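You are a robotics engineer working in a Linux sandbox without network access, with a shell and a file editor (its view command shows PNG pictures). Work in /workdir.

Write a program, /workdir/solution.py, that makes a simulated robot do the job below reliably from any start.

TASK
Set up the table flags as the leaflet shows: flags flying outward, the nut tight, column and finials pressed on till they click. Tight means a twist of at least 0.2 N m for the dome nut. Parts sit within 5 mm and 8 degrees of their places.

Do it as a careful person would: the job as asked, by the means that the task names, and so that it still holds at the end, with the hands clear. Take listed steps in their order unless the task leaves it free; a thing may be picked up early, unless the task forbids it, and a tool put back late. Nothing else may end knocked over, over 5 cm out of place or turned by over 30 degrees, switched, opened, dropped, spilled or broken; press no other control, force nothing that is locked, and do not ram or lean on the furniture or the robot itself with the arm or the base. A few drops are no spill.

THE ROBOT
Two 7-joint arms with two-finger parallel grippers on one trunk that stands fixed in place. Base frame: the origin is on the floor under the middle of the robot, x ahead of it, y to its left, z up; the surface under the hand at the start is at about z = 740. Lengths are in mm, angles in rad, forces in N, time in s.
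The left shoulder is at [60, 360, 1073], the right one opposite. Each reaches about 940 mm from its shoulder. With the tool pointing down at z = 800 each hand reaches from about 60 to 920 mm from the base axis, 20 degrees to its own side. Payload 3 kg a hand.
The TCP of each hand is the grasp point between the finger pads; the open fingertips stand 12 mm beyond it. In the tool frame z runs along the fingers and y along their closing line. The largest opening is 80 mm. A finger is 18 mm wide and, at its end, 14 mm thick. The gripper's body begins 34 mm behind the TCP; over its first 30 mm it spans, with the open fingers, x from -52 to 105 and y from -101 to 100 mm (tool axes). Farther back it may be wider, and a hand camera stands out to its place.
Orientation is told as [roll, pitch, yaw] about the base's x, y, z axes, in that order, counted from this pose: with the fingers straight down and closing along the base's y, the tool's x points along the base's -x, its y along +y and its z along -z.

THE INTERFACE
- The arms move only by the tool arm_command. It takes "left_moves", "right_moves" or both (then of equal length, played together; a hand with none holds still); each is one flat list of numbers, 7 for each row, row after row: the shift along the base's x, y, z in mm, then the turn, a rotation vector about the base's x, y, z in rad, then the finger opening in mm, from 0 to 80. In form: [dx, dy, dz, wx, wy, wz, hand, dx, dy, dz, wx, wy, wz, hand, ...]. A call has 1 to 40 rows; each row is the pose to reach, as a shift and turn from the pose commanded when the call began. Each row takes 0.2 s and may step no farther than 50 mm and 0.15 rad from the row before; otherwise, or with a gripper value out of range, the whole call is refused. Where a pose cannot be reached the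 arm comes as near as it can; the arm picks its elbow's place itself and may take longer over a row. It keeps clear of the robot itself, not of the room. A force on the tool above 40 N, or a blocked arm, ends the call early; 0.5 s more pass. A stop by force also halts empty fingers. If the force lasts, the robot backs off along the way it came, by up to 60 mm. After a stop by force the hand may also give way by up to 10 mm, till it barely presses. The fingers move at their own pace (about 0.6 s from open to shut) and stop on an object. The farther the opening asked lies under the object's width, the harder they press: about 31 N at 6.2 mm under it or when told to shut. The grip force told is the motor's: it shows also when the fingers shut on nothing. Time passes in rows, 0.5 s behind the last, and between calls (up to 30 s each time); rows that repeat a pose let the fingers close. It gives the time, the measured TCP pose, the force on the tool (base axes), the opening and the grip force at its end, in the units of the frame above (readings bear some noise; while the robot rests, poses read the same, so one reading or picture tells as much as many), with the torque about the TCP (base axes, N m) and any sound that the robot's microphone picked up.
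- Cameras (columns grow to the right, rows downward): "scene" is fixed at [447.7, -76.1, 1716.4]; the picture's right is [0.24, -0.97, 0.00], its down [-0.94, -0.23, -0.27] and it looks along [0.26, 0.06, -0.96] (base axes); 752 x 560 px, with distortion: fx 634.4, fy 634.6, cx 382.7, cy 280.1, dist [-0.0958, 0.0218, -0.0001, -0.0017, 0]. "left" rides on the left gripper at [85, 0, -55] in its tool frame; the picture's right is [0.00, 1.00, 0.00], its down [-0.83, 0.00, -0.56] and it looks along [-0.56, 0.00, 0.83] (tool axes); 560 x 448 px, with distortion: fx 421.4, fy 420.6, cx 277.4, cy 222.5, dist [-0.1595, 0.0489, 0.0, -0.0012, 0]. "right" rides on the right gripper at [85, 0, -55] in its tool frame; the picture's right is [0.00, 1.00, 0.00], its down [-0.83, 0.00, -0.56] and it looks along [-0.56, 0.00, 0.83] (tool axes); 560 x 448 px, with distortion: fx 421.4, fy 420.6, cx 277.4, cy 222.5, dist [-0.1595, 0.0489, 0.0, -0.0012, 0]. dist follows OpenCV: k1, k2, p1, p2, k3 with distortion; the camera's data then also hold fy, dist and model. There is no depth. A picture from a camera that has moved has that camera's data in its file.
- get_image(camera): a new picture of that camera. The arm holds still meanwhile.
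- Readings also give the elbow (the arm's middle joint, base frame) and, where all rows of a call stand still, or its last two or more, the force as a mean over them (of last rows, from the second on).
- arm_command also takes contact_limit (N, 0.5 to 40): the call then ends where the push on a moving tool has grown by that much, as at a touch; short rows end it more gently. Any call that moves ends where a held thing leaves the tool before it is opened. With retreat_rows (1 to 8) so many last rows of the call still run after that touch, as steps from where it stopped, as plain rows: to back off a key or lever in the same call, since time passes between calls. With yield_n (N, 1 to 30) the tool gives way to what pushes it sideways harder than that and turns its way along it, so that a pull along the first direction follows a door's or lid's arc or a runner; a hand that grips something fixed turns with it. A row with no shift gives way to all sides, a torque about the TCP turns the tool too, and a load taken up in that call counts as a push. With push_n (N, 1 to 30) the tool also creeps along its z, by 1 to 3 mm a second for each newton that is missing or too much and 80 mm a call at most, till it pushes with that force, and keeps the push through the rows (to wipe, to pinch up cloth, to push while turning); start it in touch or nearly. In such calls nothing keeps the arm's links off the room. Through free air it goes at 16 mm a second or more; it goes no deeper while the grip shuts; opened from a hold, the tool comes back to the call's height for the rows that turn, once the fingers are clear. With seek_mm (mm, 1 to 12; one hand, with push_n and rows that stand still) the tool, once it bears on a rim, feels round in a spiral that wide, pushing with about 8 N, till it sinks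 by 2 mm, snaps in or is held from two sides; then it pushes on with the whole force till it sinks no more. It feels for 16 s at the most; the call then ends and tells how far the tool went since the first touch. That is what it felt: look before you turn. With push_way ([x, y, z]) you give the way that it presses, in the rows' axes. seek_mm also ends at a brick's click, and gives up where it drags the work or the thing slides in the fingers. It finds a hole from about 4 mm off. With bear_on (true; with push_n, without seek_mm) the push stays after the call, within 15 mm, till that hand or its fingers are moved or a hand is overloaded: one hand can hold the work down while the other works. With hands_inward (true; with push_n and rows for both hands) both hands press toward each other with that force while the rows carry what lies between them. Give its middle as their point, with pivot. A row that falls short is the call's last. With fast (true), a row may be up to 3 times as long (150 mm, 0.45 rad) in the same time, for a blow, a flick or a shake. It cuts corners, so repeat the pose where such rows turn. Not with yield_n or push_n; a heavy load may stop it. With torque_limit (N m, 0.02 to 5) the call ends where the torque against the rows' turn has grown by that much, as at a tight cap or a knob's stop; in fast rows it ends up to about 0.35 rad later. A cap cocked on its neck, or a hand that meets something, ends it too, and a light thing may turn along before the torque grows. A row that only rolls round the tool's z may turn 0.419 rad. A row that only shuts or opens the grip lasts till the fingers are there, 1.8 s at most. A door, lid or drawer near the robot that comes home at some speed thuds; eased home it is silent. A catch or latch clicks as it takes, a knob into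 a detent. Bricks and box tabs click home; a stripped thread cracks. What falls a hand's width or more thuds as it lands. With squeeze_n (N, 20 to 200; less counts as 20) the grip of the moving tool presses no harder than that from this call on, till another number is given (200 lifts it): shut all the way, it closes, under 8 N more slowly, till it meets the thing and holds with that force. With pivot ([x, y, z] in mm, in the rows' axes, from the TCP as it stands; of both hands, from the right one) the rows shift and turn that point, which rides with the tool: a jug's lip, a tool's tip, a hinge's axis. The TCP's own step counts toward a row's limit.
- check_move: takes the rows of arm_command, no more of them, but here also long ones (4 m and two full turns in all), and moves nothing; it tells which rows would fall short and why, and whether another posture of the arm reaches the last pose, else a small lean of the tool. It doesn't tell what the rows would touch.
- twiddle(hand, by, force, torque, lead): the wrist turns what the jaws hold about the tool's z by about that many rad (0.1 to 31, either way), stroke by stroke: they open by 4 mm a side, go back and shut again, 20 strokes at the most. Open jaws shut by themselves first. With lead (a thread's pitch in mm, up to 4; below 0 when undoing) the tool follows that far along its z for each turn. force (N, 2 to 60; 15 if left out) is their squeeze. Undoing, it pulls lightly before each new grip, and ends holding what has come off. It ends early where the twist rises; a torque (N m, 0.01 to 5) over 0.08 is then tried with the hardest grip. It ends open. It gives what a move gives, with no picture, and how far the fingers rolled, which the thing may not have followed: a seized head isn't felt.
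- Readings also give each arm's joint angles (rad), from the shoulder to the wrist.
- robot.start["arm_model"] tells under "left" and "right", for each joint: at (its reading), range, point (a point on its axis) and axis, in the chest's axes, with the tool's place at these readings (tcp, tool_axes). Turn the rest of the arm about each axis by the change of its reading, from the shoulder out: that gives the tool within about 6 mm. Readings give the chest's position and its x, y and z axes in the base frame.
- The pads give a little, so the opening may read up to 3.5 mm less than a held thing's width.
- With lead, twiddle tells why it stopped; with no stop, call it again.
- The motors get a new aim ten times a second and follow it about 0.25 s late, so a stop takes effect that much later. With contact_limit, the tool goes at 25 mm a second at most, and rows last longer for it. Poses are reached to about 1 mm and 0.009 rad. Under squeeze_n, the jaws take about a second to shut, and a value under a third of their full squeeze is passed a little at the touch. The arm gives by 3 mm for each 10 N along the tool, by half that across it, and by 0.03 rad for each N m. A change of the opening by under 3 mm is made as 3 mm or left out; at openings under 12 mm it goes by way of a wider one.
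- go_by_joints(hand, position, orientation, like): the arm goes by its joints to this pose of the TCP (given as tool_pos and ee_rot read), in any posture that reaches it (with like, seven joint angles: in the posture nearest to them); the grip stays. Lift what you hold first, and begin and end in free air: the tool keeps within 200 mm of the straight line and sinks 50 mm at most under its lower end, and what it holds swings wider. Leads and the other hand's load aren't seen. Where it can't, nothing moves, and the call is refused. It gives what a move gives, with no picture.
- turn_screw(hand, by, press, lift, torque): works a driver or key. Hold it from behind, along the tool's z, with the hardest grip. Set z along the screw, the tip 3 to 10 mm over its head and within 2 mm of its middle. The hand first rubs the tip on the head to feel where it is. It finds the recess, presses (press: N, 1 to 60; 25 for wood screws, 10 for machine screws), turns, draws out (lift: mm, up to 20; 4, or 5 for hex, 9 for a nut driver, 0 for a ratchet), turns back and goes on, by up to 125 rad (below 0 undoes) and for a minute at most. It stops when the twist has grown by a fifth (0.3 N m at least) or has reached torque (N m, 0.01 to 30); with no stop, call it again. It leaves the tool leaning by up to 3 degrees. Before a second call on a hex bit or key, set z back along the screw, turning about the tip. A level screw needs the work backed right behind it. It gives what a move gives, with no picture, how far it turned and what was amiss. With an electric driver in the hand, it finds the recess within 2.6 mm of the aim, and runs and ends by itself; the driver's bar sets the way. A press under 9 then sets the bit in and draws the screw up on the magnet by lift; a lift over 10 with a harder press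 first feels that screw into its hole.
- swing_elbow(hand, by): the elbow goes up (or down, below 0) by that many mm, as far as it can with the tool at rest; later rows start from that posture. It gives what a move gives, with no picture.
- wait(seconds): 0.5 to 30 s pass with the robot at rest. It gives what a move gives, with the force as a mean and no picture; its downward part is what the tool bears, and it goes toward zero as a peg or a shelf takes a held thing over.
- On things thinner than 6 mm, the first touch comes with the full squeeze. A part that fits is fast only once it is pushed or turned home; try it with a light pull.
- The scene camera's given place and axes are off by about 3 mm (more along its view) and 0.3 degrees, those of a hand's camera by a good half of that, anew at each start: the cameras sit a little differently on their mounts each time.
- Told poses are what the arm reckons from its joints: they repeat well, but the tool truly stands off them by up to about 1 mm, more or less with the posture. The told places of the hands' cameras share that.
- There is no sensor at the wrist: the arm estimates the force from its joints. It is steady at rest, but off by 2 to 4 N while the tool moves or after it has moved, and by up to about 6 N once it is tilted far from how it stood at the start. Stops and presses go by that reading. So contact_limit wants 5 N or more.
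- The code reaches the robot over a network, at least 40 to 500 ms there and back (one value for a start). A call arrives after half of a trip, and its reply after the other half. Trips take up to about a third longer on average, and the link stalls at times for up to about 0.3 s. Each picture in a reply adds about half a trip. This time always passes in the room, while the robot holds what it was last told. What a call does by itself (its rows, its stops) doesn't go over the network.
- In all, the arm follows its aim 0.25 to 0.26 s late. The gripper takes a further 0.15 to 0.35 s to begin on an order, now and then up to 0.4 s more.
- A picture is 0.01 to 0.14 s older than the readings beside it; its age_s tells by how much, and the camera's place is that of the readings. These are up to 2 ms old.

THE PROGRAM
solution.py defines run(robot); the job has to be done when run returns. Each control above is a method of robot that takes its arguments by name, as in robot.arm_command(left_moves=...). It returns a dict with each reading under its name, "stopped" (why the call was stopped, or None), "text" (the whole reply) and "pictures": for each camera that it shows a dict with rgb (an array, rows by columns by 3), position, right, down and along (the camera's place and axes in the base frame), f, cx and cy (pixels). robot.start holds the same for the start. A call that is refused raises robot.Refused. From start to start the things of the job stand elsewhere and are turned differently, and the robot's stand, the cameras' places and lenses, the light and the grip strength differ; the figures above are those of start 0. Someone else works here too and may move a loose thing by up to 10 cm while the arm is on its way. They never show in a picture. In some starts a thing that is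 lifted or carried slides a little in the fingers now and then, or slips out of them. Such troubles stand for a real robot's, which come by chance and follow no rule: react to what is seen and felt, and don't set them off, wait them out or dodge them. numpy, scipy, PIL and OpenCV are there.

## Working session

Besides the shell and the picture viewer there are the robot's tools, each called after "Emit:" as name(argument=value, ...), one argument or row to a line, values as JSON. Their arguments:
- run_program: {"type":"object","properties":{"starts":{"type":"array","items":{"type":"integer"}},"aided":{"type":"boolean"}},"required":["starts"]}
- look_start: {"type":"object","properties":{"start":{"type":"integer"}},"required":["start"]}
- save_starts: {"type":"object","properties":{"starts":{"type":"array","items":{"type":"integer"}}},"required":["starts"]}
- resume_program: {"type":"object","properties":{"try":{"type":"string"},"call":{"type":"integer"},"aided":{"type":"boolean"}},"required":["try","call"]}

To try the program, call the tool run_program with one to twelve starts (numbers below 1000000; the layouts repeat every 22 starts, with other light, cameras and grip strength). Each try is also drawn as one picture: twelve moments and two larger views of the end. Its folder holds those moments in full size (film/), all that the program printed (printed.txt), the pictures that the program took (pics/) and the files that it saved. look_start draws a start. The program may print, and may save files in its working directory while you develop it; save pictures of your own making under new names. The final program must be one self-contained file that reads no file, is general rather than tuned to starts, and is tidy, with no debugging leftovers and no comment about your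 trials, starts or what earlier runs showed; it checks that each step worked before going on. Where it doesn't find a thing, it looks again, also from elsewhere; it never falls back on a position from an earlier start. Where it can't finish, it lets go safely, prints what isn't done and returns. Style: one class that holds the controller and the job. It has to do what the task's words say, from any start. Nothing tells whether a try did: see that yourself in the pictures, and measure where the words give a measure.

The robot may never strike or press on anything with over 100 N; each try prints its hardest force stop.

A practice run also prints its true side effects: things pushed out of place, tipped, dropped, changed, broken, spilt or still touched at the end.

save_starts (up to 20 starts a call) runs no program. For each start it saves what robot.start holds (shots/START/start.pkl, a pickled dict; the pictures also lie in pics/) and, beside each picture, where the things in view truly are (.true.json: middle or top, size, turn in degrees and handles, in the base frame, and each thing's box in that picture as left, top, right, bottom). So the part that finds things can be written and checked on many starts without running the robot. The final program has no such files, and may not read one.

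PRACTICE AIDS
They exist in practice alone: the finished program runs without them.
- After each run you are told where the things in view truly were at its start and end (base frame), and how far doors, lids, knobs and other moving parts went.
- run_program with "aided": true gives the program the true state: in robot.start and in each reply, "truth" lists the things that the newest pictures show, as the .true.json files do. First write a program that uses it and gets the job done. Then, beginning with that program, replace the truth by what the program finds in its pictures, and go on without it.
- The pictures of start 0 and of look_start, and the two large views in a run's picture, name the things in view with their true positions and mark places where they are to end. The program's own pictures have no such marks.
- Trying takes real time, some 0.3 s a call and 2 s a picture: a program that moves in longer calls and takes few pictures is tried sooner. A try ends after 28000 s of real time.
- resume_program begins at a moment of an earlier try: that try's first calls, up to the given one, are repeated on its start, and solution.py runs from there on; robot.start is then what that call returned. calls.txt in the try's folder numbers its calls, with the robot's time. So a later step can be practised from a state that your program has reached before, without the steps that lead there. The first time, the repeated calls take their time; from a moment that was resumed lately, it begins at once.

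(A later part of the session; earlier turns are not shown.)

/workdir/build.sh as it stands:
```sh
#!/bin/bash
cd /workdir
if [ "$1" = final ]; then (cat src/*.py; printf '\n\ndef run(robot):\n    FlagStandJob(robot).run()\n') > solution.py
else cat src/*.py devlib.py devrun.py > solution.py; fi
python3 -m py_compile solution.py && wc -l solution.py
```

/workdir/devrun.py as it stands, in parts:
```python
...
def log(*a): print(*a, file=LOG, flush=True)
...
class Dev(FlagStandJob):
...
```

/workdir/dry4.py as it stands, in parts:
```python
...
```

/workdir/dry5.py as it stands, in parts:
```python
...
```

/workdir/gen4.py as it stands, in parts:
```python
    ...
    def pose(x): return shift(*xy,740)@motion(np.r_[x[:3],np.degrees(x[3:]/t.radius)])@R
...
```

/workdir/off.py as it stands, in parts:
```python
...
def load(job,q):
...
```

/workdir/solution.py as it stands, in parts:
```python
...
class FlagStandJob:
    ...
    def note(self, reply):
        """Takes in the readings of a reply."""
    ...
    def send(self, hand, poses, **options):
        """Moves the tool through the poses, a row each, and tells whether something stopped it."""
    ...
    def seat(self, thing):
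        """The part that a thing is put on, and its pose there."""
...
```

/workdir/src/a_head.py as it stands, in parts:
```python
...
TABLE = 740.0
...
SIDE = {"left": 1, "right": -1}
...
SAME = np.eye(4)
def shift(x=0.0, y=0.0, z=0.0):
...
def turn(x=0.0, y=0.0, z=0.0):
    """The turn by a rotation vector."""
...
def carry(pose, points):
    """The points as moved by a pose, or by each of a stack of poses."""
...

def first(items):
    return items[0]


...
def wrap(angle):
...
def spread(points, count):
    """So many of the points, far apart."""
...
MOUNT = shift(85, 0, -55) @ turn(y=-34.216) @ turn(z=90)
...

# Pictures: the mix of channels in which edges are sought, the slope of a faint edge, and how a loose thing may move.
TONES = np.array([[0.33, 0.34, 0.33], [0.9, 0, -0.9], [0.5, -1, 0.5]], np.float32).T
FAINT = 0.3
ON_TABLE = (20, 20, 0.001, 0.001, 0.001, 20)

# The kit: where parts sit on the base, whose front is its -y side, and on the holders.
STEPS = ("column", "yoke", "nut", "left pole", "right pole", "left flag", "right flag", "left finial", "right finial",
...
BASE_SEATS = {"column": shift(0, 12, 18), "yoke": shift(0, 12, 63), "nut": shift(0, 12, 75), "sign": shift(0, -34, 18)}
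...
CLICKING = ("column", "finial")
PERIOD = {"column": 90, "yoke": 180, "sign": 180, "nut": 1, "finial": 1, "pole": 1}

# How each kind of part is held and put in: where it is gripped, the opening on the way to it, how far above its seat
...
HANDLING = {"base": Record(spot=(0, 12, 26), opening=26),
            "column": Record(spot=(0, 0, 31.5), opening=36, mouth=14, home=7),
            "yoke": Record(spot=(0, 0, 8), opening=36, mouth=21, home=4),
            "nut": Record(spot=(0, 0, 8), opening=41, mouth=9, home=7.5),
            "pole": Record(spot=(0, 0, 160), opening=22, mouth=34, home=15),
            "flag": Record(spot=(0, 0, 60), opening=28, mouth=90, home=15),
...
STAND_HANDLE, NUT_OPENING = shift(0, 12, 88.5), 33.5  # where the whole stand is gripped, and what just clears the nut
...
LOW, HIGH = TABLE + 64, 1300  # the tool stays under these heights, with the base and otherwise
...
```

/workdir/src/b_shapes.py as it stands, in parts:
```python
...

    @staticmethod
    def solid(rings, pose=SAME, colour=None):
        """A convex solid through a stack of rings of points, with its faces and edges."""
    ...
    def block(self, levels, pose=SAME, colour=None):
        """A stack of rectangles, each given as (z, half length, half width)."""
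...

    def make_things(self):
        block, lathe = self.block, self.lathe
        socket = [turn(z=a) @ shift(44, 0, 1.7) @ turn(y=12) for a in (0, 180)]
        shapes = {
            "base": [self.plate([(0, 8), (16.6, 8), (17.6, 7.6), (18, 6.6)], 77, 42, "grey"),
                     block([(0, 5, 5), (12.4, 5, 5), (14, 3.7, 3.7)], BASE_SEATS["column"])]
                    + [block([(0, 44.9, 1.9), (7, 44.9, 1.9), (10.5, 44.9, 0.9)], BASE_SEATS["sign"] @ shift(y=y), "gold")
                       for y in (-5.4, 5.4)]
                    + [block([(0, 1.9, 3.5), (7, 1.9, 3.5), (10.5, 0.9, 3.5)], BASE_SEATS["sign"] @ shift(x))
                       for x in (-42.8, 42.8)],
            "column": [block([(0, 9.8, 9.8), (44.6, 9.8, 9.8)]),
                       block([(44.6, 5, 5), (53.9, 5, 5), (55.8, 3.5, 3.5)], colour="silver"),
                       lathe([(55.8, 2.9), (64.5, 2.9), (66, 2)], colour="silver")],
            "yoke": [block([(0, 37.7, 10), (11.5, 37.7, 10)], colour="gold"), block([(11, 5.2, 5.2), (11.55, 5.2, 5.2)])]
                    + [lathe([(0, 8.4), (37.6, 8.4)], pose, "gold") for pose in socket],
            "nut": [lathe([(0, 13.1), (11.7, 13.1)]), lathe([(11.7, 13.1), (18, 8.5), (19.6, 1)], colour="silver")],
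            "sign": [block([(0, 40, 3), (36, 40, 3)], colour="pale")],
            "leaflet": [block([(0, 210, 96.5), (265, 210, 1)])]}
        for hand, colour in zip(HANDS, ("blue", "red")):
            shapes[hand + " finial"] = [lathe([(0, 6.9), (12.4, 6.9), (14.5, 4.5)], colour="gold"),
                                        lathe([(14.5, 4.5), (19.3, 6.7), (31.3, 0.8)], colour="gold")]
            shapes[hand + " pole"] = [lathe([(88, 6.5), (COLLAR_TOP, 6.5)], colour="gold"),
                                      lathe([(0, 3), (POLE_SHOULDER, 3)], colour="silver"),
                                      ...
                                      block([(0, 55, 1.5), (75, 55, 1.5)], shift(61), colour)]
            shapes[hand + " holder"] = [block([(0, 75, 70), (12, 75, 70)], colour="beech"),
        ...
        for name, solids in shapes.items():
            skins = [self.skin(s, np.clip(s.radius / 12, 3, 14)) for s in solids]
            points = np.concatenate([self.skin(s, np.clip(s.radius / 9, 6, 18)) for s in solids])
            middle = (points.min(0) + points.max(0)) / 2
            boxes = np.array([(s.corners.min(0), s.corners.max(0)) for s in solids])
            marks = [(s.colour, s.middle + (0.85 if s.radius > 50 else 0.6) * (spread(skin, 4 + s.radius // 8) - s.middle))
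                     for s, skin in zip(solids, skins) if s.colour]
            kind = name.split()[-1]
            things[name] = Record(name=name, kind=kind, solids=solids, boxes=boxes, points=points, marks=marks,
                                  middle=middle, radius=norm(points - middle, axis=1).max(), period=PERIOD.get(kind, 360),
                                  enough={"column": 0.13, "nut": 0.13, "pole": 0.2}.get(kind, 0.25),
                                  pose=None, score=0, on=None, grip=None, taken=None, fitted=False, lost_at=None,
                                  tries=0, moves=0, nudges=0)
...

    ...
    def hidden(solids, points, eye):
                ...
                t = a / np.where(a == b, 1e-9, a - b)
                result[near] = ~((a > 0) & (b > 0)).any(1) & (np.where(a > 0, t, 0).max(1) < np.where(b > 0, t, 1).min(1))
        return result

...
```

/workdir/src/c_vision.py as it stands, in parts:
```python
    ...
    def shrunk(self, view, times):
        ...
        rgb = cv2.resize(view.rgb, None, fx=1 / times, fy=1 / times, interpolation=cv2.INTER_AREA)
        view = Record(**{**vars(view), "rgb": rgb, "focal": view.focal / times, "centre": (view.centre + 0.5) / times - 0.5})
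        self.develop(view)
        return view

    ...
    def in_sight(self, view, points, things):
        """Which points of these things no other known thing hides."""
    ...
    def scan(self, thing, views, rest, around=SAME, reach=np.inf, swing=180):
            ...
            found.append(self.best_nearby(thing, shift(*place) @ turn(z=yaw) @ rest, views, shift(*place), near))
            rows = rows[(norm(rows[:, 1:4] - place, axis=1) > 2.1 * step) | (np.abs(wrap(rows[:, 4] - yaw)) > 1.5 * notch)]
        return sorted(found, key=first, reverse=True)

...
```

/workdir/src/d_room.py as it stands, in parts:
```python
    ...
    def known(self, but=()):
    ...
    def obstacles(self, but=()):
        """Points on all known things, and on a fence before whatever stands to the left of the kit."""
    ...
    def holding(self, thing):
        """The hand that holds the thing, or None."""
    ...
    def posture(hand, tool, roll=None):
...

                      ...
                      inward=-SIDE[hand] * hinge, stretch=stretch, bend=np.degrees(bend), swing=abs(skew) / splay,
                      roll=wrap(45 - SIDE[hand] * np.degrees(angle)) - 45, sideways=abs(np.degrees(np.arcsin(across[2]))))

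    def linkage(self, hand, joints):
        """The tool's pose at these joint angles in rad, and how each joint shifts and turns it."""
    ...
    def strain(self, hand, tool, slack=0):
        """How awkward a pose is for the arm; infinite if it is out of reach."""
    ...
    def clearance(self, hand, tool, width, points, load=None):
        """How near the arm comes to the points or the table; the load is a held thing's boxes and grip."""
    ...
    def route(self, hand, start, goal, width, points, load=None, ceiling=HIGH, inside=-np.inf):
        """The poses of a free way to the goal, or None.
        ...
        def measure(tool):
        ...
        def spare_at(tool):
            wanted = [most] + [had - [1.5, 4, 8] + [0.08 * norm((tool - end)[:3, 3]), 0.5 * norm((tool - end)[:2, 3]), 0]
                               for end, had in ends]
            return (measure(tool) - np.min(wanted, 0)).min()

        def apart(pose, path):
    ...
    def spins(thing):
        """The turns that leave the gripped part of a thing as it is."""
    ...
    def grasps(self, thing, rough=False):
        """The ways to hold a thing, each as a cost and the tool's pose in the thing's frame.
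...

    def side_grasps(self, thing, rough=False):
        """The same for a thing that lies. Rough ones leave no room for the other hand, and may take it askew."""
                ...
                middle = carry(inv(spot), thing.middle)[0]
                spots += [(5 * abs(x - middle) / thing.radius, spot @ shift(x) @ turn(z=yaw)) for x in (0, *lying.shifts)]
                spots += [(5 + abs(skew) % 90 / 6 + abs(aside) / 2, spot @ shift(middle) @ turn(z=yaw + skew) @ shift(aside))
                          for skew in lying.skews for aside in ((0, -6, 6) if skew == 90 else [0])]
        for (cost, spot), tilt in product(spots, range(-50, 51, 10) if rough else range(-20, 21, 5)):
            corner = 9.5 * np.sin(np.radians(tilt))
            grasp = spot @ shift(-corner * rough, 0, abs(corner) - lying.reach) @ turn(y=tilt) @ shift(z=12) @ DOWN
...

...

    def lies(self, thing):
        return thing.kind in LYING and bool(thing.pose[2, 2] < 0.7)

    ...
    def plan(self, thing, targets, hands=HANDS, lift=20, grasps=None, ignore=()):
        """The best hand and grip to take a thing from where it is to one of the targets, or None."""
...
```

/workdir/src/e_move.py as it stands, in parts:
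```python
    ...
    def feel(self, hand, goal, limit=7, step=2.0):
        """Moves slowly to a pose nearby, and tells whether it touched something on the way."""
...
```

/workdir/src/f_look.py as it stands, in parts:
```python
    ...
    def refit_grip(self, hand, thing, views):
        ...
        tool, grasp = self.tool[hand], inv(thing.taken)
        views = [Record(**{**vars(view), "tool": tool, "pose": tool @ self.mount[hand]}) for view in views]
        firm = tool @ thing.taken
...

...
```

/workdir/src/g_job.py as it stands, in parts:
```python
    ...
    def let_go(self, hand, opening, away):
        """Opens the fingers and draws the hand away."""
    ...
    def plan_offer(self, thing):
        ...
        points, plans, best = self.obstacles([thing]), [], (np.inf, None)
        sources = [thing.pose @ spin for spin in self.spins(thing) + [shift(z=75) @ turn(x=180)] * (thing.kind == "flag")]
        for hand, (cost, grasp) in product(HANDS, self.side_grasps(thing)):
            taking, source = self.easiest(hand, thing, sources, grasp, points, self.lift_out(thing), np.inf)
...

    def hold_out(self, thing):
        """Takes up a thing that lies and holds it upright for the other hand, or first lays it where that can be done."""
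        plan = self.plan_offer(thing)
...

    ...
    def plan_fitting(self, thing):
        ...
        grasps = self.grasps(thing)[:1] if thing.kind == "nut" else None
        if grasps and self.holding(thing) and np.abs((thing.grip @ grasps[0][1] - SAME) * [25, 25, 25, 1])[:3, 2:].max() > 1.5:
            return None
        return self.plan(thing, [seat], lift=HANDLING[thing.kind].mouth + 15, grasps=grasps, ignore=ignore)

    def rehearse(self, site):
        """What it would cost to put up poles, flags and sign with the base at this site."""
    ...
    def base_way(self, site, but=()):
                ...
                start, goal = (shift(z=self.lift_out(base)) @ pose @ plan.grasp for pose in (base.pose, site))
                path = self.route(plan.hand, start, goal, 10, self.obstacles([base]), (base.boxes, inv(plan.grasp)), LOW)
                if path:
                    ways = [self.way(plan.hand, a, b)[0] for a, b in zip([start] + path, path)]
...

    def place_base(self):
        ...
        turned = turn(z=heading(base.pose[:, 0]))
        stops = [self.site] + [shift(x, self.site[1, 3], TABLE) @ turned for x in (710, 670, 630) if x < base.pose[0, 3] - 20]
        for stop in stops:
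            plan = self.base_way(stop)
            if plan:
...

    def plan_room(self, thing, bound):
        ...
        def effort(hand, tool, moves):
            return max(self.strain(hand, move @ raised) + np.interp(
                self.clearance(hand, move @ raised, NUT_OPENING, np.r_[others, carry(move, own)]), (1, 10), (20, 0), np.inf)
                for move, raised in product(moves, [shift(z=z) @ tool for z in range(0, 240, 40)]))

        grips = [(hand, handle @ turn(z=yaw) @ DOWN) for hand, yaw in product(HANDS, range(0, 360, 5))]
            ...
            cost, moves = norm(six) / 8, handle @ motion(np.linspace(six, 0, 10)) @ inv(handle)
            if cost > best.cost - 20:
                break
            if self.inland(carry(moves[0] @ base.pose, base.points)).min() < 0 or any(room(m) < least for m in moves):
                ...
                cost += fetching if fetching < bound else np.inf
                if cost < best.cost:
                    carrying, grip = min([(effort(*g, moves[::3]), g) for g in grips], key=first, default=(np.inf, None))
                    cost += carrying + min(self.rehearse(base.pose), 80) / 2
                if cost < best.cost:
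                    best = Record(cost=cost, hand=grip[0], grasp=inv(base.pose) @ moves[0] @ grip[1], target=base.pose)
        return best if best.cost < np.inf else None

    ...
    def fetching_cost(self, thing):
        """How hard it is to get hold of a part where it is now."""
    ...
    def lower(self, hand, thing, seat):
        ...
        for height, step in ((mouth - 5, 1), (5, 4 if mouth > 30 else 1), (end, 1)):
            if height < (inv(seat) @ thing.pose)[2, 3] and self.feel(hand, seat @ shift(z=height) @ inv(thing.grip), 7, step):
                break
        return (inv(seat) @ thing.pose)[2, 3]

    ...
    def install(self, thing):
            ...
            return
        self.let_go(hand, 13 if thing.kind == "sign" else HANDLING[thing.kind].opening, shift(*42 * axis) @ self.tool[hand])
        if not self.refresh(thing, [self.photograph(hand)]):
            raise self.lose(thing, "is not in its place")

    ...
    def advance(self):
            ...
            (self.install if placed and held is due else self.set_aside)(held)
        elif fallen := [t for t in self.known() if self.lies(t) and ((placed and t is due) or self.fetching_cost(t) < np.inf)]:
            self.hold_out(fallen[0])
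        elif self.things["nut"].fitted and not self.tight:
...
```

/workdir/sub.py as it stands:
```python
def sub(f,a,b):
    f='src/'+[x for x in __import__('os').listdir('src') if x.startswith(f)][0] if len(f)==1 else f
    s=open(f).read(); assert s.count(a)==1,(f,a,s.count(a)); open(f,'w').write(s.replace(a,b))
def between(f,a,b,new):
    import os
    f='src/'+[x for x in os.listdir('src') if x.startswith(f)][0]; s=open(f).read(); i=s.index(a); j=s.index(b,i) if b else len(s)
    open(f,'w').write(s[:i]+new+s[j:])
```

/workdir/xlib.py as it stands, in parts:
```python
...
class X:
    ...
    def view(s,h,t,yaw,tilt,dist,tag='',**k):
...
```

```bash
cd /workdir && python3 - <<'E'
from sub import *
sub('b','''                    + [block([(0, 44.9, 1.9), (7, 44.9, 1.9), (10.5, 44.9, 0.9)], BASE_SEATS["sign"] @ shift(y=y), "gold")
                       for y in (-5.4, 5.4)]
                    + [block([(0, 1.9, 3.5), (7, 1.9, 3.5), (10.5, 0.9, 3.5)], BASE_SEATS["sign"] @ shift(x))
                       for x in (-42.8, 42.8)],''','''                    + [block([(0, 44.9, 1.9), (7, 44.9, 1.9), (10.5, 44.9, 0.9)], slot @ shift(y=y), "gold")
                       for y in (-5.4, 5.4)]
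                    + [block([(0, 1.9, 3.5), (7, 1.9, 3.5), (10.5, 0.9, 3.5)], slot @ shift(x)) for x in (-42.8, 42.8)],''')
sub('b','block, lathe = self.block, self.lathe','block, lathe, slot = self.block, self.lathe, BASE_SEATS["sign"]')
sub('b','''colour="gold"), block([(11, 5.2, 5.2), (11.55, 5.2, 5.2)])]''','''colour="gold"),
                     block([(11, 5.2, 5.2), (11.55, 5.2, 5.2)])]''')
sub('b','''            skins = [self.skin(s, np.clip(s.radius / 12, 3, 14)) for s in solids]
''','')
sub('b','''            marks = [(s.colour, s.middle + (0.85 if s.radius > 50 else 0.6) * (spread(skin, 4 + s.radius // 8) - s.middle))
                     for s, skin in zip(solids, skins) if s.colour]
''','''            marks = [(s.colour, self.inner_points(s)) for s in solids if s.colour]
''')
sub('b','''    def make_things(self):
''','''    def inner_points(self, solid):
        """A few points well inside a solid, at which pictures show its colour."""
        points = spread(self.skin(solid, np.clip(solid.radius / 12, 3, 14)), 4 + solid.radius // 8)
        return solid.middle + (0.85 if solid.radius > 50 else 0.6) * (points - solid.middle)

    def make_things(self):
        """The things on the table by name, with their shapes and as yet without poses."""
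''')
sub('b','''                                  middle=middle, radius=norm(points - middle, axis=1).max(), period=PERIOD.get(kind, 360),
                                  enough={"column": 0.13, "nut": 0.13, "pole": 0.2}.get(kind, 0.25),
''','''                                  middle=middle, radius=norm(points - middle, axis=1).max(),
                                  period=PERIOD.get(kind, 360), enough=LEAST_SCORE.get(kind, 0.25),
''')
sub('a','''PERIOD = {"column": 90, "yoke": 180, "sign": 180, "nut": 1, "finial": 1, "pole": 1}
''','''PERIOD = {"column": 90, "yoke": 180, "sign": 180, "nut": 1, "finial": 1, "pole": 1}  # turns that leave a shape as it is
''')
sub('a','''# Pictures: the mix of channels in which edges are sought, the slope of a faint edge, and how a loose thing may move.
''','''# Pictures: the mix of channels in which edges are sought, the slope of a faint edge, how a loose thing may move, and
# the score from which the shiny parts count as seen.
''')
sub('a','''ON_TABLE = (20, 20, 0.001, 0.001, 0.001, 20)
''','''ON_TABLE = (20, 20, 0.001, 0.001, 0.001, 20)
LEAST_SCORE = {"column": 0.13, "nut": 0.13, "pole": 0.2}
''')
sub('b','''                result[near] = ~((a > 0) & (b > 0)).any(1) & (np.where(a > 0, t, 0).max(1) < np.where(b > 0, t, 1).min(1))
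''','''                enters, leaves = np.where(a > 0, t, 0).max(1), np.where(b > 0, t, 1).min(1)
                result[near] = ~((a > 0) & (b > 0)).any(1) & (enters < leaves)
''')
sub('c','''        view = Record(**{**vars(view), "rgb": rgb, "focal": view.focal / times, "centre": (view.centre + 0.5) / times - 0.5})
''','''        view = altered(view, rgb=rgb, focal=view.focal / times, centre=(view.centre + 0.5) / times - 0.5)
''')
sub('f','''[Record(**{**vars(view), "tool": tool, "pose": tool @ self.mount[hand]}) for view in views]''','''[altered(view, tool=tool, pose=tool @ self.mount[hand]) for view in views]''')
sub('a','''def first(items):''','''def altered(record, **changes):
    return Record(**{**vars(record), **changes})


def first(items):''')
sub('c','''            rows = rows[(norm(rows[:, 1:4] - place, axis=1) > 2.1 * step) | (np.abs(wrap(rows[:, 4] - yaw)) > 1.5 * notch)]
''','''            elsewhere = norm(rows[:, 1:4] - place, axis=1) > 2.1 * step
            rows = rows[elsewhere | (np.abs(wrap(rows[:, 4] - yaw)) > 1.5 * notch)]
''')
sub('d','''                      roll=wrap(45 - SIDE[hand] * np.degrees(angle)) - 45, sideways=abs(np.degrees(np.arcsin(across[2]))))
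''','''                      roll=wrap(45 - SIDE[hand] * np.degrees(angle)) - 45,
                      sideways=abs(np.degrees(np.arcsin(across[2]))))
''')
sub('d','''            wanted = [most] + [had - [1.5, 4, 8] + [0.08 * norm((tool - end)[:3, 3]), 0.5 * norm((tool - end)[:2, 3]), 0]
                               for end, had in ends]
            return (measure(tool) - np.min(wanted, 0)).min()
''','''            wanted = [had - [1.5, 4, 8] + [0.08 * norm((tool - end)[:3, 3]), 0.5 * norm((tool - end)[:2, 3]), 0]
                      for end, had in ends]
            return (measure(tool) - np.min([most, *wanted], 0)).min()
''')
sub('d','''                spots += [(5 * abs(x - middle) / thing.radius, spot @ shift(x) @ turn(z=yaw)) for x in (0, *lying.shifts)]
                spots += [(5 + abs(skew) % 90 / 6 + abs(aside) / 2, spot @ shift(middle) @ turn(z=yaw + skew) @ shift(aside))
''','''                spots += [(5 * abs(x - middle) / thing.radius, spot @ shift(x) @ turn(z=yaw))
                          for x in (0, *lying.shifts)]
                spots += [(5 + abs(skew) % 90 / 6 + abs(aside) / 2,
                           spot @ shift(middle) @ turn(z=yaw + skew) @ shift(aside))
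''')
sub('d','''    def side_grasps(self, thing, rough=False):''','''    @staticmethod
    def side_grasps(thing, rough=False):''')
sub('d','''    def lies(self, thing):''','''    @staticmethod
    def lies(thing):''')
sub('f','''                if cost < np.inf and self.clearance(hand, tool, 80, points, load and (load.boxes, load.grip)) > 15 \\
                        and self.in_sight(Record(hand=hand, tool=tool, pose=tool @ MOUNT), point[None], [load, *but])[0]:
''','''                view = Record(hand=hand, tool=tool, pose=tool @ MOUNT)
                if cost < np.inf and self.clearance(hand, tool, 80, points, load and (load.boxes, load.grip)) > 15 \\
                        and self.in_sight(view, point[None], [load, *but])[0]:
''')
sub('g','''        sources = [thing.pose @ spin for spin in self.spins(thing) + [shift(z=75) @ turn(x=180)] * (thing.kind == "flag")]
''','''        flips = [shift(z=75) @ turn(x=180)] if thing.kind == "flag" else []
        sources = [thing.pose @ spin for spin in self.spins(thing) + flips]
''')
sub('g','''"""Takes up a thing that lies and holds it upright for the other hand, or first lays it where that can be done."""''','''"""Holds a fallen thing upright for the other hand, or first lays it where it can be taken up for that."""''')
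sub('g','''        if grasps and self.holding(thing) and np.abs((thing.grip @ grasps[0][1] - SAME) * [25, 25, 25, 1])[:3, 2:].max() > 1.5:
            return None
''','''        if grasps and self.holding(thing):
            off_axis = (thing.grip @ grasps[0][1] - SAME)[:3, 2:] * [25, 1]
            if np.abs(off_axis).max() > 1.5:
                return None
''')
sub('g','''                path = self.route(plan.hand, start, goal, 10, self.obstacles([base]), (base.boxes, inv(plan.grasp)), LOW)
''','''                load = base.boxes, inv(plan.grasp)
                path = self.route(plan.hand, start, goal, 10, self.obstacles([base]), load, LOW)
''')
sub('g','''        stops = [self.site] + [shift(x, self.site[1, 3], TABLE) @ turned for x in (710, 670, 630) if x < base.pose[0, 3] - 20]
        for stop in stops:
''','''        stops = [shift(x, self.site[1, 3], TABLE) @ turned for x in (710, 670, 630) if x < base.pose[0, 3] - 20]
        for stop in [self.site, *stops]:
''')
sub('g','''            return max(self.strain(hand, move @ raised) + np.interp(
                self.clearance(hand, move @ raised, NUT_OPENING, np.r_[others, carry(move, own)]), (1, 10), (20, 0), np.inf)
                for move, raised in product(moves, [shift(z=z) @ tool for z in range(0, 240, 40)]))
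''','''            efforts = []
            for move, height in product(moves, range(0, 240, 40)):
                raised = move @ shift(z=height) @ tool
                gap = self.clearance(hand, raised, NUT_OPENING, np.r_[others, carry(move, own)])
                efforts.append(self.strain(hand, raised) + np.interp(gap, (1, 10), (20, 0), left=np.inf))
            return max(efforts)
''')
sub('g','''                if cost < best.cost:
                    carrying, grip = min([(effort(*g, moves[::3]), g) for g in grips], key=first, default=(np.inf, None))
                    cost += carrying + min(self.rehearse(base.pose), 80) / 2
                if cost < best.cost:
                    best = Record(cost=cost, hand=grip[0], grasp=inv(base.pose) @ moves[0] @ grip[1], target=base.pose)
''','''                if cost < best.cost:
                    carrying, hand, tool = min([(effort(*grip, moves[::3]), *grip) for grip in grips], key=first)
                    cost += carrying + min(self.rehearse(base.pose), 80) / 2
                if cost < best.cost:
                    best = Record(cost=cost, hand=hand, grasp=inv(base.pose) @ moves[0] @ tool, target=base.pose)
''')
sub('g','''            if cost > best.cost - 20:
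''','''            if cost > best.cost - 20 or not grips:
''')
sub('g','''            if height < (inv(seat) @ thing.pose)[2, 3] and self.feel(hand, seat @ shift(z=height) @ inv(thing.grip), 7, step):
''','''            goal = seat @ shift(z=height) @ inv(thing.grip)
            if height < (inv(seat) @ thing.pose)[2, 3] and self.feel(hand, goal, 7, step):
''')
sub('g','''        self.let_go(hand, 13 if thing.kind == "sign" else HANDLING[thing.kind].opening, shift(*42 * axis) @ self.tool[hand])
''','''        opening = 13 if thing.kind == "sign" else HANDLING[thing.kind].opening
        self.let_go(hand, opening, shift(*42 * axis) @ self.tool[hand])
''')
sub('g','''        elif fallen := [t for t in self.known() if self.lies(t) and ((placed and t is due) or self.fetching_cost(t) < np.inf)]:
''','''        elif fallen := [t for t in filter(self.lies, self.known())
                        if (placed and t is due) or self.fetching_cost(t) < np.inf]:
''')
E
export OMP_NUM_THREADS=1 OPENBLAS_NUM_THREADS=1 MALLOC_TRIM_THRESHOLD_=1000000000 MALLOC_MMAP_THRESHOLD_=1000000000
awk 'length>120{print FILENAME":"FNR": "$0}' src/*.py; ./build.sh && python3 dry.py "[0,1,2,3]" | cut -c1-300 && python3 dry5.py "H[:2]" | cut -c1-300
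```

```text
2120 solution.pymultiprocessing.pool.RemoteTraceback: 
"""
Traceback (most recent call last):
  File "/workdir/dry.py", line 47, in one
    job=make(i); t0=time.process_time()
  File "/workdir/dry.py", line 37, in make
    job,T=world(i%22); job.__class__=Dry; job.out=[]; job.lim=set(); job.na=job.dev=0; job.gap=30; job.inl=99; job.robot.go_by_joints=job.by_joints; job.robot.Refused=KeyError; L=job.things['leaflet']; b=job.things['base'].pose
          ~~~~~^^^^^^
  File "/workdir/lay.py", line 5, in world
    job=FlagStandJob(f); T=truth(i); tp=true_poses(T)
  File "<string>", line 190, in __init__
AttributeError: 'Fake' object has no attribute 'Refused'
"""

The above exception was the direct cause of the following exception:

Traceback (most recent call last):
  File "/workdir/dry.py", line 54, in <module>
    for r in Pool(2).imap(one,eval(sys.argv[1])): print(r,flush=True)
             ~~~~~~~~~~~~^^^^^^^^^^^^^^^^^^^^^^^
AttributeError: 'Fake' object has no attribute 'Refused'
multiprocessing.pool.RemoteTraceback: 
"""
Traceback (most recent call last):
  File "/workdir/dry5.py", line 4, in one7
    J.clear(); job,t=case(k); off.print=lambda *a:job.out.append('!!'+' '.join(map(str,a))); job.tight=job.things['nut'].fitted; t.taken=SAME; t0=time.process_time(); mr=job.move_stand
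                     ~~~~^^^
  File "/workdir/dry4.py", line 5, in case
    i,n,poses=D[k]; job=J[i]=J.get(i) or make(i)
                                         ~~~~^^^
  File "/workdir/dry.py", line 37, in make
    job,T=world(i%22); job.__class__=Dry; job.out=[]; job.lim=set(); job.na=job.dev=0; job.gap=30; job.inl=99; job.robot.go_by_joints=job.by_joints; job.robot.Refused=KeyError; L=job.things['leaflet']; b=job.things['base'].pose
          ~~~~~^^^^^^
  File "/workdir/lay.py", line 5, in world
    job=FlagStandJob(f); T=truth(i); tp=true_poses(T)
  File "<string>", line 190, in __init__
AttributeError: 'Fake' object has no attribute 'Refused'
"""

The above exception was the direct cause of the following exception:

Traceback (most recent call last):
  File "/workdir/dry5.py", line 18, in <module>
    for ok,r in Pool(2).imap(one7,eval(sys.argv[1])): print('ok ' if ok else 'BAD',r,flush=True)
                ~~~~~~~~~~~~^^^^^^^^^^^^^^^^^^^^^^^^
AttributeError: 'Fake' object has no attribute 'Refused'
```

```bash
cd /workdir && grep -n "class Fake" -A3 *.py | head -12; sed -i 's/^    job=FlagStandJob(f); T=truth(i)/    f.Refused=KeyError; job=FlagStandJob(f); T=truth(i)/' lay.py; grep -n "class Spy" -A8 devrun.py devlib.py | cut -c1-200
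export OMP_NUM_THREADS=1 OPENBLAS_NUM_THREADS=1 MALLOC_TRIM_THRESHOLD_=1000000000 MALLOC_MMAP_THRESHOLD_=1000000000
python3 dry.py "[0,1,2,3]" | cut -c1-300 && python3 dry5.py "H[:2]" | cut -c1-300
```

```text
off.py:5:class Fake:
off.py-6-    start={}
off.py-7-    def get_image(s,camera): return {'pictures':{camera:s.p}}
off.py-8-def load(job,q):
devrun.py:4:class Spy:
devrun.py-5-    def __init__(s, robot):
devrun.py-6-        s.r = robot; s.start = robot.start; s.Refused = robot.Refused; s.n = 0; s.truth = robot.start.get('truth')
devrun.py-7-    def __getattr__(s, name):
devrun.py-8-        def call(**k):
devrun.py-9-            s.n += 1; r = getattr(s.r, name)(**k); s.last = r
devrun.py-10-            if 'truth' in r and name == 'get_image': s.truth = r['truth']
devrun.py-11-            ex = [x[:170] for x in r['text'].split('\n') if name != 'get_image' and not x.startswith(('left_', 'right_', 'chest', 'time', 'left joints', 'right joints', 'stops so far'))]
devrun.py-12-            if ex: log('   !', s.n, ex)
0 11s gap7 in24 al15/1.8  bas:R2/0>710,-73,-90 sig:L18/10 OK
1 11s gap24 in47 al13/1.1  bas:R4/0>710,-34,-90 OK
2 14s gap14 in25 al18/1.8  bas:R4/0>690,-85,-120 lfla:L17/20 OK
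3 15s gap24 in60 al19/1.1  yok:L18/27>615,-30 bas:L7/10>730,104,-105 yok:L15/0 OK
ok  11 left flag 29s g5 ROOM[ 36. -88.]30 lfla:L19/90>648,235 lfla:L2/90 lfla:R12/0g8.1 rfla:R17/20
ok  15 left finial 32s g7 ROOM[ 0. 30.]-0 lfin:L14/90>630,91 lfin:L10/80 lfin:R13/5g4.0 lfin:L7/0 rfin:R4/0
```

```bash
cd /workdir && cat > xseat.py <<'E'

# experiment: lose parts right at their seats
_press = Dev.press
def losing(self, hand, thing, seat, most):
    if not hasattr(self, 'todo'): self.todo = {'column', 'left finial'}
    if most == 32 and thing.name in self.todo:
        self.todo.discard(thing.name); log('SEATDROP', thing.name, 'snap' in self.heard)
        self.send(hand, [shift(*2 * seat[:3, 2]) @ self.tool[hand]])
        self.robot.arm_command(**{hand + '_moves': [0] * 6 + [min(80, self.reading[hand + '_width'] + 14)]})
        self.robot.arm_command(**{hand + '_moves': [*(30 * seat[:3, 2]), 0, 0, 0, 36, *(60 * seat[:3, 2]), 0, 0, 0, 36]})
        self.note(self.robot.last); self.send(hand, [self.tool[hand]] * 3)
    return _press(self, hand, thing, seat, most)
Dev.press = losing
E
./build.sh && cat xseat.py >> solution.py && (echo "SEED=11; COUNT=1; KINDS=['yoke','nut','pole','flag','sign']"; cat xdrop.py) >> solution.py && python3 -m py_compile solution.py
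```

```text
2120 solution.py
```

Emit:
run_program(
  starts=[110,113,116,119,122,210],
  aided=true,
)

```text
start 110: the program ran to its end; ended at 1358 s after 531 calls; force stops 0; side effects: none; picture: runs/042_start110/film.png
truly, at the start (base frame, mm): flag stand base middle [743.0, -61.0, 756.0], turned -142.0 degrees; two socket yoke middle [632.0, -236.0, 760.0], turned -66.0 degrees; flag pole middle [808.0, 89.0, 847.0], turned -101.0 degrees; blue flag middle [764.0, 150.0, 789.0], turned 79.0 degrees; flag pole middle [822.0, -203.0, 847.0], turned -85.0 degrees; red flag middle [772.0, -256.0, 789.0], turned -85.0 degrees; welcome sign middle [717.0, 154.0, 770.0], turned -101.0 degrees; square column middle [526.0, 90.0, 773.0], turned 148.0 degrees; dome nut middle [621.0, 159.0, 750.0], turned 22.0 degrees; spear finial middle [634.0, 97.0, 755.0], turned -100.0 degrees; spear finial middle [571.0, -263.0, 755.0], turned 167.0 degrees; flag holder middle [768.0, 144.0, 763.0], turned -101.0 degrees; grooved post middle [775.0, 481.0, 834.0], turned -90.0 degrees; thumb nut middle [655.0, 480.0, 748.0], turned 180.0 degrees
truly, at the end (base frame, mm): flag stand base middle [710.0, -73.0, 756.0], turned -90.0 degrees; two socket yoke middle [722.0, -73.0, 824.0], turned 89.0 degrees; flag pole middle [723.0, -8.0, 902.0], turned -76.0 degrees; blue flag middle [723.0, 55.0, 930.0], turned 89.0 degrees; flag pole middle [721.0, -139.0, 902.0], turned -105.0 degrees; red flag middle [720.0, -201.0, 930.0], turned -91.0 degrees; welcome sign middle [676.0, -73.0, 776.0], turned -91.0 degrees; square column middle [722.0, -73.0, 791.0], turned 90.0 degrees; dome nut middle [722.0, -73.0, 825.0], turned 111.0 degrees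; spear finial middle [723.0, 14.0, 998.0], turned -144.0 degrees; spear finial middle [721.0, -161.0, 998.0], turned -132.0 degrees
the column slipped out of the fingers
the nut slipped out of the fingers
the left finial slipped out of the fingers
The table flags are set up.

start 113: the program ran to its end; ended at 2155 s after 909 calls; force stops 2, the hardest at 40 N; side effects: none; picture: runs/042_start113/film.png
truly, at the start (base frame, mm): flag stand base middle [818.0, 111.0, 756.0], turned -21.0 degrees; two socket yoke middle [913.0, 304.0, 760.0], turned -103.0 degrees; flag pole middle [822.0, 359.0, 847.0], turned -58.0 degrees; blue flag middle [748.0, 373.0, 789.0], turned 123.0 degrees; flag pole middle [782.0, -36.0, 847.0], turned -81.0 degrees; red flag middle [736.0, -92.0, 789.0], turned -81.0 degrees; welcome sign middle [711.0, 344.0, 770.0], turned -57.0 degrees; square column middle [621.0, 205.0, 773.0], turned -58.0 degrees; dome nut middle [610.0, 88.0, 750.0], turned 108.0 degrees; spear finial middle [675.0, 188.0, 755.0], turned -56.0 degrees; spear finial middle [614.0, 160.0, 755.0], turned -168.0 degrees; flag holder middle [740.0, -86.0, 763.0], turned -81.0 degrees; flag holder middle [755.0, 372.0, 763.0], turned -57.0 degrees
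truly, at the end (base frame, mm): flag stand base middle [731.0, 105.0, 756.0], turned -108.0 degrees; two socket yoke middle [742.0, 101.0, 824.0], turned -108.0 degrees; flag pole middle [762.0, 164.0, 902.0], turned 36.0 degrees; blue flag middle [782.0, 223.0, 930.0], turned 72.0 degrees; flag pole middle [722.0, 39.0, 902.0], turned -108.0 degrees; red flag middle [704.0, -21.0, 930.0], turned -107.0 degrees; welcome sign middle [699.0, 116.0, 776.0], turned -107.0 degrees; square column middle [743.0, 101.0, 791.0], turned -17.0 degrees; dome nut middle [743.0, 101.0, 825.0], turned 2.0 degrees; spear finial middle [769.0, 184.0, 998.0], turned -83.0 degrees; spear finial middle [716.0, 18.0, 998.0], turned -152.0 degrees
the left arm was stopped on its way
the left arm fell short
the left arm fell short
the left arm fell short
the left arm was stopped on its way
the column had to be laid down
the left finial does not rest where it was put
the column slipped out of the fingers
the left pole slipped out of the fingers
the left pole does not rest where it was put
the left pole slipped out of the fingers
the left pole slipped out of the fingers
the left finial slipped out of the fingers
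The table flags are set up.

start 116: the program ran to its end; ended at 1035 s after 487 calls; force stops 0; side effects: none; picture: runs/042_start116/film.png
truly, at the start (base frame, mm): flag stand base middle [756.0, 25.0, 756.0], turned -98.0 degrees; two socket yoke middle [613.0, 41.0, 760.0], turned -44.0 degrees; flag pole middle [779.0, 203.0, 847.0], turned -108.0 degrees; blue flag middle [744.0, 269.0, 789.0], turned 72.0 degrees; flag pole middle [699.0, -145.0, 847.0], turned -104.0 degrees; red flag middle [635.0, -178.0, 789.0], turned -104.0 degrees; welcome sign middle [698.0, 279.0, 770.0], turned -108.0 degrees; square column middle [545.0, 246.0, 773.0], turned 83.0 degrees; dome nut middle [594.0, 186.0, 750.0], turned -64.0 degrees; spear finial middle [596.0, 119.0, 755.0], turned 41.0 degrees; spear finial middle [585.0, 239.0, 755.0], turned -171.0 degrees; flag holder middle [641.0, -175.0, 763.0], turned -104.0 degrees
truly, at the end (base frame, mm): flag stand base middle [729.0, 24.0, 756.0], turned -92.0 degrees; two socket yoke middle [741.0, 24.0, 824.0], turned -92.0 degrees; flag pole middle [743.0, 89.0, 902.0], turned -107.0 degrees; blue flag middle [747.0, 152.0, 930.0], turned 86.0 degrees; flag pole middle [739.0, -42.0, 902.0], turned -91.0 degrees; red flag middle [737.0, -104.0, 930.0], turned -92.0 degrees; welcome sign middle [695.0, 25.0, 776.0], turned -92.0 degrees; square column middle [741.0, 24.0, 791.0], turned 88.0 degrees; dome nut middle [741.0, 24.0, 825.0], turned -82.0 degrees; spear finial middle [739.0, -63.0, 998.0], turned 69.0 degrees; spear finial middle [743.0, 111.0, 998.0], turned 139.0 degrees
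the column slipped out of the fingers
the left finial slipped out of the fingers
The table flags are set up.

start 119: the program ran to its end; ended at 1186 s after 555 calls; force stops 0; side effects: none; picture: runs/042_start119/film.png
truly, at the start (base frame, mm): flag stand base middle [815.0, -5.0, 756.0], turned -172.0 degrees; two socket yoke middle [676.0, -46.0, 760.0], turned 96.0 degrees; flag pole middle [806.0, 155.0, 847.0], turned -85.0 degrees; blue flag middle [747.0, 202.0, 789.0], turned 96.0 degrees; flag pole middle [796.0, -177.0, 847.0], turned -65.0 degrees; red flag middle [767.0, -243.0, 789.0], turned -65.0 degrees; welcome sign middle [701.0, 193.0, 770.0], turned -84.0 degrees; square column middle [614.0, -119.0, 773.0], turned -94.0 degrees; dome nut middle [599.0, -60.0, 750.0], turned 8.0 degrees; spear finial middle [639.0, 51.0, 755.0], turned 141.0 degrees; spear finial middle [646.0, -234.0, 755.0], turned -101.0 degrees; flag holder middle [770.0, -237.0, 763.0], turned -65.0 degrees; flag holder middle [753.0, 198.0, 763.0], turned -84.0 degrees
truly, at the end (base frame, mm): flag stand base middle [712.0, -37.0, 756.0], turned -105.0 degrees; two socket yoke middle [723.0, -40.0, 824.0], turned 74.0 degrees; flag pole middle [741.0, 23.0, 902.0], turned -60.0 degrees; blue flag middle [758.0, 84.0, 930.0], turned 74.0 degrees; flag pole middle [706.0, -103.0, 902.0], turned -75.0 degrees; red flag middle [689.0, -163.0, 930.0], turned -106.0 degrees; welcome sign middle [679.0, -27.0, 776.0], turned -106.0 degrees; square column middle [723.0, -40.0, 791.0], turned -105.0 degrees; dome nut middle [723.0, -40.0, 825.0], turned 46.0 degrees; spear finial middle [747.0, 45.0, 998.0], turned 72.0 degrees; spear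 finial middle [700.0, -124.0, 998.0], turned -154.0 degrees
the column slipped out of the fingers
the left flag slipped out of the fingers
the left finial slipped out of the fingers
The table flags are set up.

start 122: the program ran to its end; ended at 1297 s after 586 calls; force stops 0; side effects: none; picture: runs/042_start122/film.png
truly, at the start (base frame, mm): flag stand base middle [767.0, -35.0, 756.0], turned 30.0 degrees; two socket yoke middle [592.0, -105.0, 760.0], turned 160.0 degrees; flag pole middle [802.0, 128.0, 847.0], turned -99.0 degrees; blue flag middle [757.0, 189.0, 789.0], turned 81.0 degrees; flag pole middle [802.0, -226.0, 847.0], turned -73.0 degrees; red flag middle [764.0, -288.0, 789.0], turned -73.0 degrees; welcome sign middle [710.0, 192.0, 770.0], turned -99.0 degrees; square column middle [615.0, 111.0, 773.0], turned -152.0 degrees; dome nut middle [833.0, -155.0, 750.0], turned 101.0 degrees; spear finial middle [643.0, 15.0, 755.0], turned 178.0 degrees; spear finial middle [655.0, -186.0, 755.0], turned 15.0 degrees; flag holder middle [761.0, 183.0, 763.0], turned -99.0 degrees; flag holder middle [767.0, -282.0, 763.0], turned -73.0 degrees; grooved post middle [775.0, 481.0, 834.0], turned -90.0 degrees; thumb nut middle [655.0, 480.0, 748.0], turned 180.0 degrees; grooved post middle [775.0, 546.0, 834.0], turned -90.0 degrees
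truly, at the end (base frame, mm): flag stand base middle [710.0, -91.0, 756.0], turned -76.0 degrees; two socket yoke middle [722.0, -88.0, 824.0], turned -76.0 degrees; flag pole middle [706.0, -24.0, 902.0], turned -77.0 degrees; blue flag middle [692.0, 37.0, 930.0], turned 103.0 degrees; flag pole middle [737.0, -151.0, 902.0], turned -76.0 degrees; red flag middle [752.0, -212.0, 930.0], turned -76.0 degrees; welcome sign middle [677.0, -99.0, 776.0], turned -76.0 degrees; square column middle [722.0, -88.0, 791.0], turned -166.0 degrees; dome nut middle [722.0, -88.0, 825.0], turned -152.0 degrees; spear finial middle [701.0, -3.0, 998.0], turned 163.0 degrees; spear finial middle [743.0, -173.0, 998.0], turned -49.0 degrees
the nut slipped out of the fingers
the column slipped out of the fingers
the left finial slipped out of the fingers
The table flags are set up.

start 210: the program ran to its end; ended at 2924 s after 1604 calls; force stops 0; side effects: none; picture: runs/042_start210/film.png
truly, at the start (base frame, mm): flag stand base middle [767.0, -35.0, 756.0], turned 30.0 degrees; two socket yoke middle [592.0, -105.0, 760.0], turned 160.0 degrees; flag pole middle [802.0, 128.0, 847.0], turned -99.0 degrees; blue flag middle [757.0, 189.0, 789.0], turned 81.0 degrees; flag pole middle [802.0, -226.0, 847.0], turned -73.0 degrees; red flag middle [764.0, -288.0, 789.0], turned -73.0 degrees; welcome sign middle [710.0, 192.0, 770.0], turned -99.0 degrees; square column middle [615.0, 111.0, 773.0], turned -152.0 degrees; dome nut middle [833.0, -155.0, 750.0], turned 101.0 degrees; spear finial middle [643.0, 15.0, 755.0], turned 178.0 degrees; spear finial middle [655.0, -186.0, 755.0], turned 15.0 degrees; flag holder middle [761.0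, 183.0, 763.0], turned -99.0 degrees; grooved post middle [775.0, 481.0, 834.0], turned -90.0 degrees; flag holder middle [767.0, -282.0, 763.0], turned -73.0 degrees; leaflet middle [1023.0, 49.0, 873.0], turned -80.0 degrees; peg holder middle [775.0, 515.0, 760.0], turned -90.0 degrees
truly, at the end (base frame, mm): flag stand base middle [712.0, -91.0, 756.0], turned -76.0 degrees; two socket yoke middle [723.0, -89.0, 824.0], turned -76.0 degrees; flag pole middle [708.0, -25.0, 902.0], turned 33.0 degrees; blue flag middle [692.0, 36.0, 932.0], turned 104.0 degrees; flag pole middle [739.0, -152.0, 902.0], turned -76.0 degrees; red flag middle [753.0, -213.0, 930.0], turned -77.0 degrees; welcome sign middle [707.0, 195.0, 770.0], turned -99.0 degrees; square column middle [723.0, -89.0, 791.0], turned -166.0 degrees; dome nut middle [723.0, -89.0, 825.0], turned 153.0 degrees; spear finial middle [569.0, 59.0, 755.0], turned 128.0 degrees; spear finial middle [655.0, -186.0, 755.0], turned 15.0 degrees
the column has slid in the fingers
the column slipped out of the fingers
the left pole slipped out of the fingers
the left finial does not go in
the left finial does not go in
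the left finial does not go in
the left finial does not go in
the left finial does not go in
Not done: the left finial is not fitted, the right finial is not fitted, the sign is not fitted
```

```bash
cd /workdir && grep -n "" runs/042_start113/log.txt | sed -n '1,90p' | grep -v "locate(\|refresh(" | cut -c1-260
```

```text
1:[0 p0 t0] survey()
2:[0 p0 t0] sweep()
3:DROPS {'left pole': 25.02715333335144}
4:    [3 p0 t6] set_fingers(left, 80) -> None  [0.1, -1.6, 1.4] -0.16 80.0 0.1 [ 510.3  300.1 1089.7]
5:    [5 p1 t9] set_fingers(left, 80) -> None  [-0.2, -0.4, 1.5] -0.06 80.0 0.1 [ 510.    69.8 1089.7]
6:    [8 p2 t20] set_fingers(left, 80) -> None  [-1.5, 0.9, -1.2] -0.09 80.0 0.0 [ 789.5   70.4 1090.4]
7:    [10 p3 t22] set_fingers(left, 80) -> None  [-0.9, 1.0, -0.9] -0.15 80.0 0.0 [ 790.4  270.4 1089.6]
8:    [17 p4 t38] set_fingers(right, 80) -> None  [-0.8, 0.2, -1.3] -0.05 80.0 0.0 [ 509.8 -300.1 1090.2]
9:    [19 p5 t41] set_fingers(right, 80) -> None  [-0.8, -0.1, -0.2] 0.07 80.0 0.3 [ 510.1  -70.1 1090.3]
10:    [22 p6 t52] set_fingers(right, 80) -> None  [2.2, -0.4, 0.7] -0.06 80.0 0.1 [ 789.8  -69.4 1090.4]
11:    [24 p7 t55] set_fingers(right, 80) -> None  [2.0, -1.4, 0.1] -0.01 80.0 0.1 [ 790.1 -270.7 1089.4]
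32:    [25 p8 t55] choose_site() -> [730.  102.8 740. ]/-105 4.7s
33:[25 p8 t55] set_aside(yoke)
34:[25 p8 t55] pick(yoke, plan(left,18.9,tilt 25))
35:[25 p8 t55] take_hold(yoke, plan(left,18.9,tilt 25))
36:    [30 p8 t98] set_fingers(left, 36) -> None  [-0.6, 0.1, 1.0] -0.05 35.5 0.0 [ 379.4  361.3 1090.9]
38:    [35 p9 t108] feel(left, [888.5 250.4 794.3]/172, 10, 4) -> False  [-0.5, 0.6, -1.3] -0.04 35.5 0.1 [889.  251.1 793.9]
40:    [37 p10 t111] feel(left, [896.  253.9 776.1]/172, 10, 4) -> False  [-0.5, -0.3, -0.7] -0.07 35.5 0.1 [895.8 253.6 776.3]
41:    [38 p10 t112] set_fingers(left, 0) -> None  [-0.6, -0.8, -0.6] -0.08 16.4 42.8 [895.8 253.5 776. ]
42:    [39 p10 t114] feel(left, [895.8 253.5 788. ]/172, 20, 3) -> False  [-0.9, 0.5, -1.6] -0.19 16.4 43.4 [895.4 253.9 787.7]
43:[40 p10 t115] put_down(left, yoke, [615. -15. 740.]/-90)
44:   ! 45 ["stopped in row 13 (left hand): the force on the tool changed by as much as was asked; the commanded pose now lies on the row's line, as far along as the tool got"]
45:    [44 p10 t127] feel(left, [610.8 -67.  768.1]/-174, 7, 1.50) -> True  [-0.7, 0.3, -0.4] -0.07 16.4 42.7 [611.2 -67.5 776.3]
46:[45 p10 t130] let_go(left, 36, [596.2 -78.9 817.2]/-174)
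47:    [45 p10 t130] set_fingers(left, 36) -> None  [-1.1, 0.4, -0.9] -0.13 36.3 0.1 [610.2 -67.3 776.2]
49:[48 p11 t133] place_base()
50:[48 p11 t133] pick(base, plan(left,7.0,tilt 10))
51:[48 p11 t133] take_hold(base, plan(left,7.0,tilt 10))
52:    [48 p11 t133] set_fingers(left, 26) -> None  [-1.1, -0.1, -0.2] -0.09 26.1 0.1 [597.  -78.6 816.7]
54:    [53 p12 t141] feel(left, [816.8 124.7 792.7]/159, 10, 4) -> False  [-1.0, 0.4, 0.8] -0.1 26.1 0.1 [817.3 124.7 791.8]
56:    [55 p13 t143] feel(left, [820.1 123.4 773. ]/159, 10, 4) -> False  [-0.5, -0.7, 0.9] 0.01 26.1 0.1 [819.9 123.6 773.5]
57:    [56 p13 t145] set_fingers(left, 0) -> None  [-2.2, -2.3, 0.5] -0.09 9.8 43.2 [819.4 123.4 773. ]
58:    [57 p13 t147] feel(left, [819.4 123.4 782. ]/159, 20, 3) -> False  [-2.1, 1.4, -7.6] -0.17 9.8 42.9 [820.  123.9 782.5]
59:[58 p13 t148] put_down(left, base, [730.  102.8 740. ]/-105, 804.00)
60:   ! 60 ["stopped in row 11 (left hand): the force on the tool changed by as much as was asked; the commanded pose now lies on the row's line, as far along as the tool got"]
61:    [59 p13 t155] feel(left, [742.  101.2 765. ]/75, 10, 1.50) -> True  [-1.1, -1.3, -4.7] -0.1 9.8 43.1 [741.8 101.2 773.2]
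62:[60 p13 t158] let_go(left, 26, [744.1 108.9 817.4]/75)
63:    [60 p13 t158] set_fingers(left, 26) -> None  [-0.9, -0.2, 0.6] -0.08 25.7 0.1 [741.9 101.2 773.2]
65:[63 p14 t161] install(column)
66:[63 p14 t161] pick(column, plan(left,0.5,tilt 0))
67:[63 p14 t161] take_hold(column, plan(left,0.5,tilt 0))
68:    [63 p14 t161] set_fingers(left, 36) -> None  [-1.5, -0.4, 1.1] -0.09 35.9 0.1 [744.3 109.8 817.3]
70:    [68 p15 t169] feel(left, [620.3 204.4 797. ]/122, 10, 4) -> False  [-0.5, 0.3, -0.1] -0.05 35.9 0.0 [620.2 204.8 796.6]
72:    [70 p16 t171] feel(left, [620.4 204.5 777. ]/122, 10, 4) -> False  [-0.3, -1.2, 2.2] 0.02 35.9 0.1 [620.4 204.3 777.7]
73:    [71 p16 t173] set_fingers(left, 0) -> None  [-0.1, -1.3, 2.4] 0.02 19.5 43.2 [620.3 204.3 777.6]
74:    [72 p16 t174] feel(left, [620.3 204.3 789.6]/122, 20, 3) -> False  [0.0, 0.8, 0.9] 0.01 19.5 43.0 [620.  204.3 789.4]
75:[73 p16 t176] insert(left, column, [ 0. -0.  0.]/90)
76:    [76 p17 t181] refit_grip(left, column, [rec]) -> False  column s=0.27 err [-0.9 -0.8 -0.1] -0.2 [-0.4, 0.6, -0.9] 0.01 19.5 42.9 [733.1  66.2 824.2]
77:   ! 77 ['stopped in row 6 (left hand): the force on the tool passed its limit at 40 N (the readings are from after the stop); the commanded pose is now the measured one']
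78:PRINT the left arm was stopped on its way
79:[77 p17 t184] look_at_stand()
80:[77 p17 t184] views_of([730.5 102.9 754.4], 216.00, [base])
82:[81 p19 t192] set_aside(column)
83:[81 p19 t192] pick(column, plan(left,0.1,tilt 0))
84:[81 p19 t192] put_down(left, column, [630. 285. 740.]/0)
85:PRINT the left arm fell short
86:[82 p19 t200] look_at_stand()
87:[82 p19 t200] views_of([731.2 110.5 754.4], 216.00, [base])
88:PRINT the left arm fell short
89:[83 p19 t204] set_aside(column)
90:[83 p19 t204] pick(column, plan(left,0.1,tilt 0))
```

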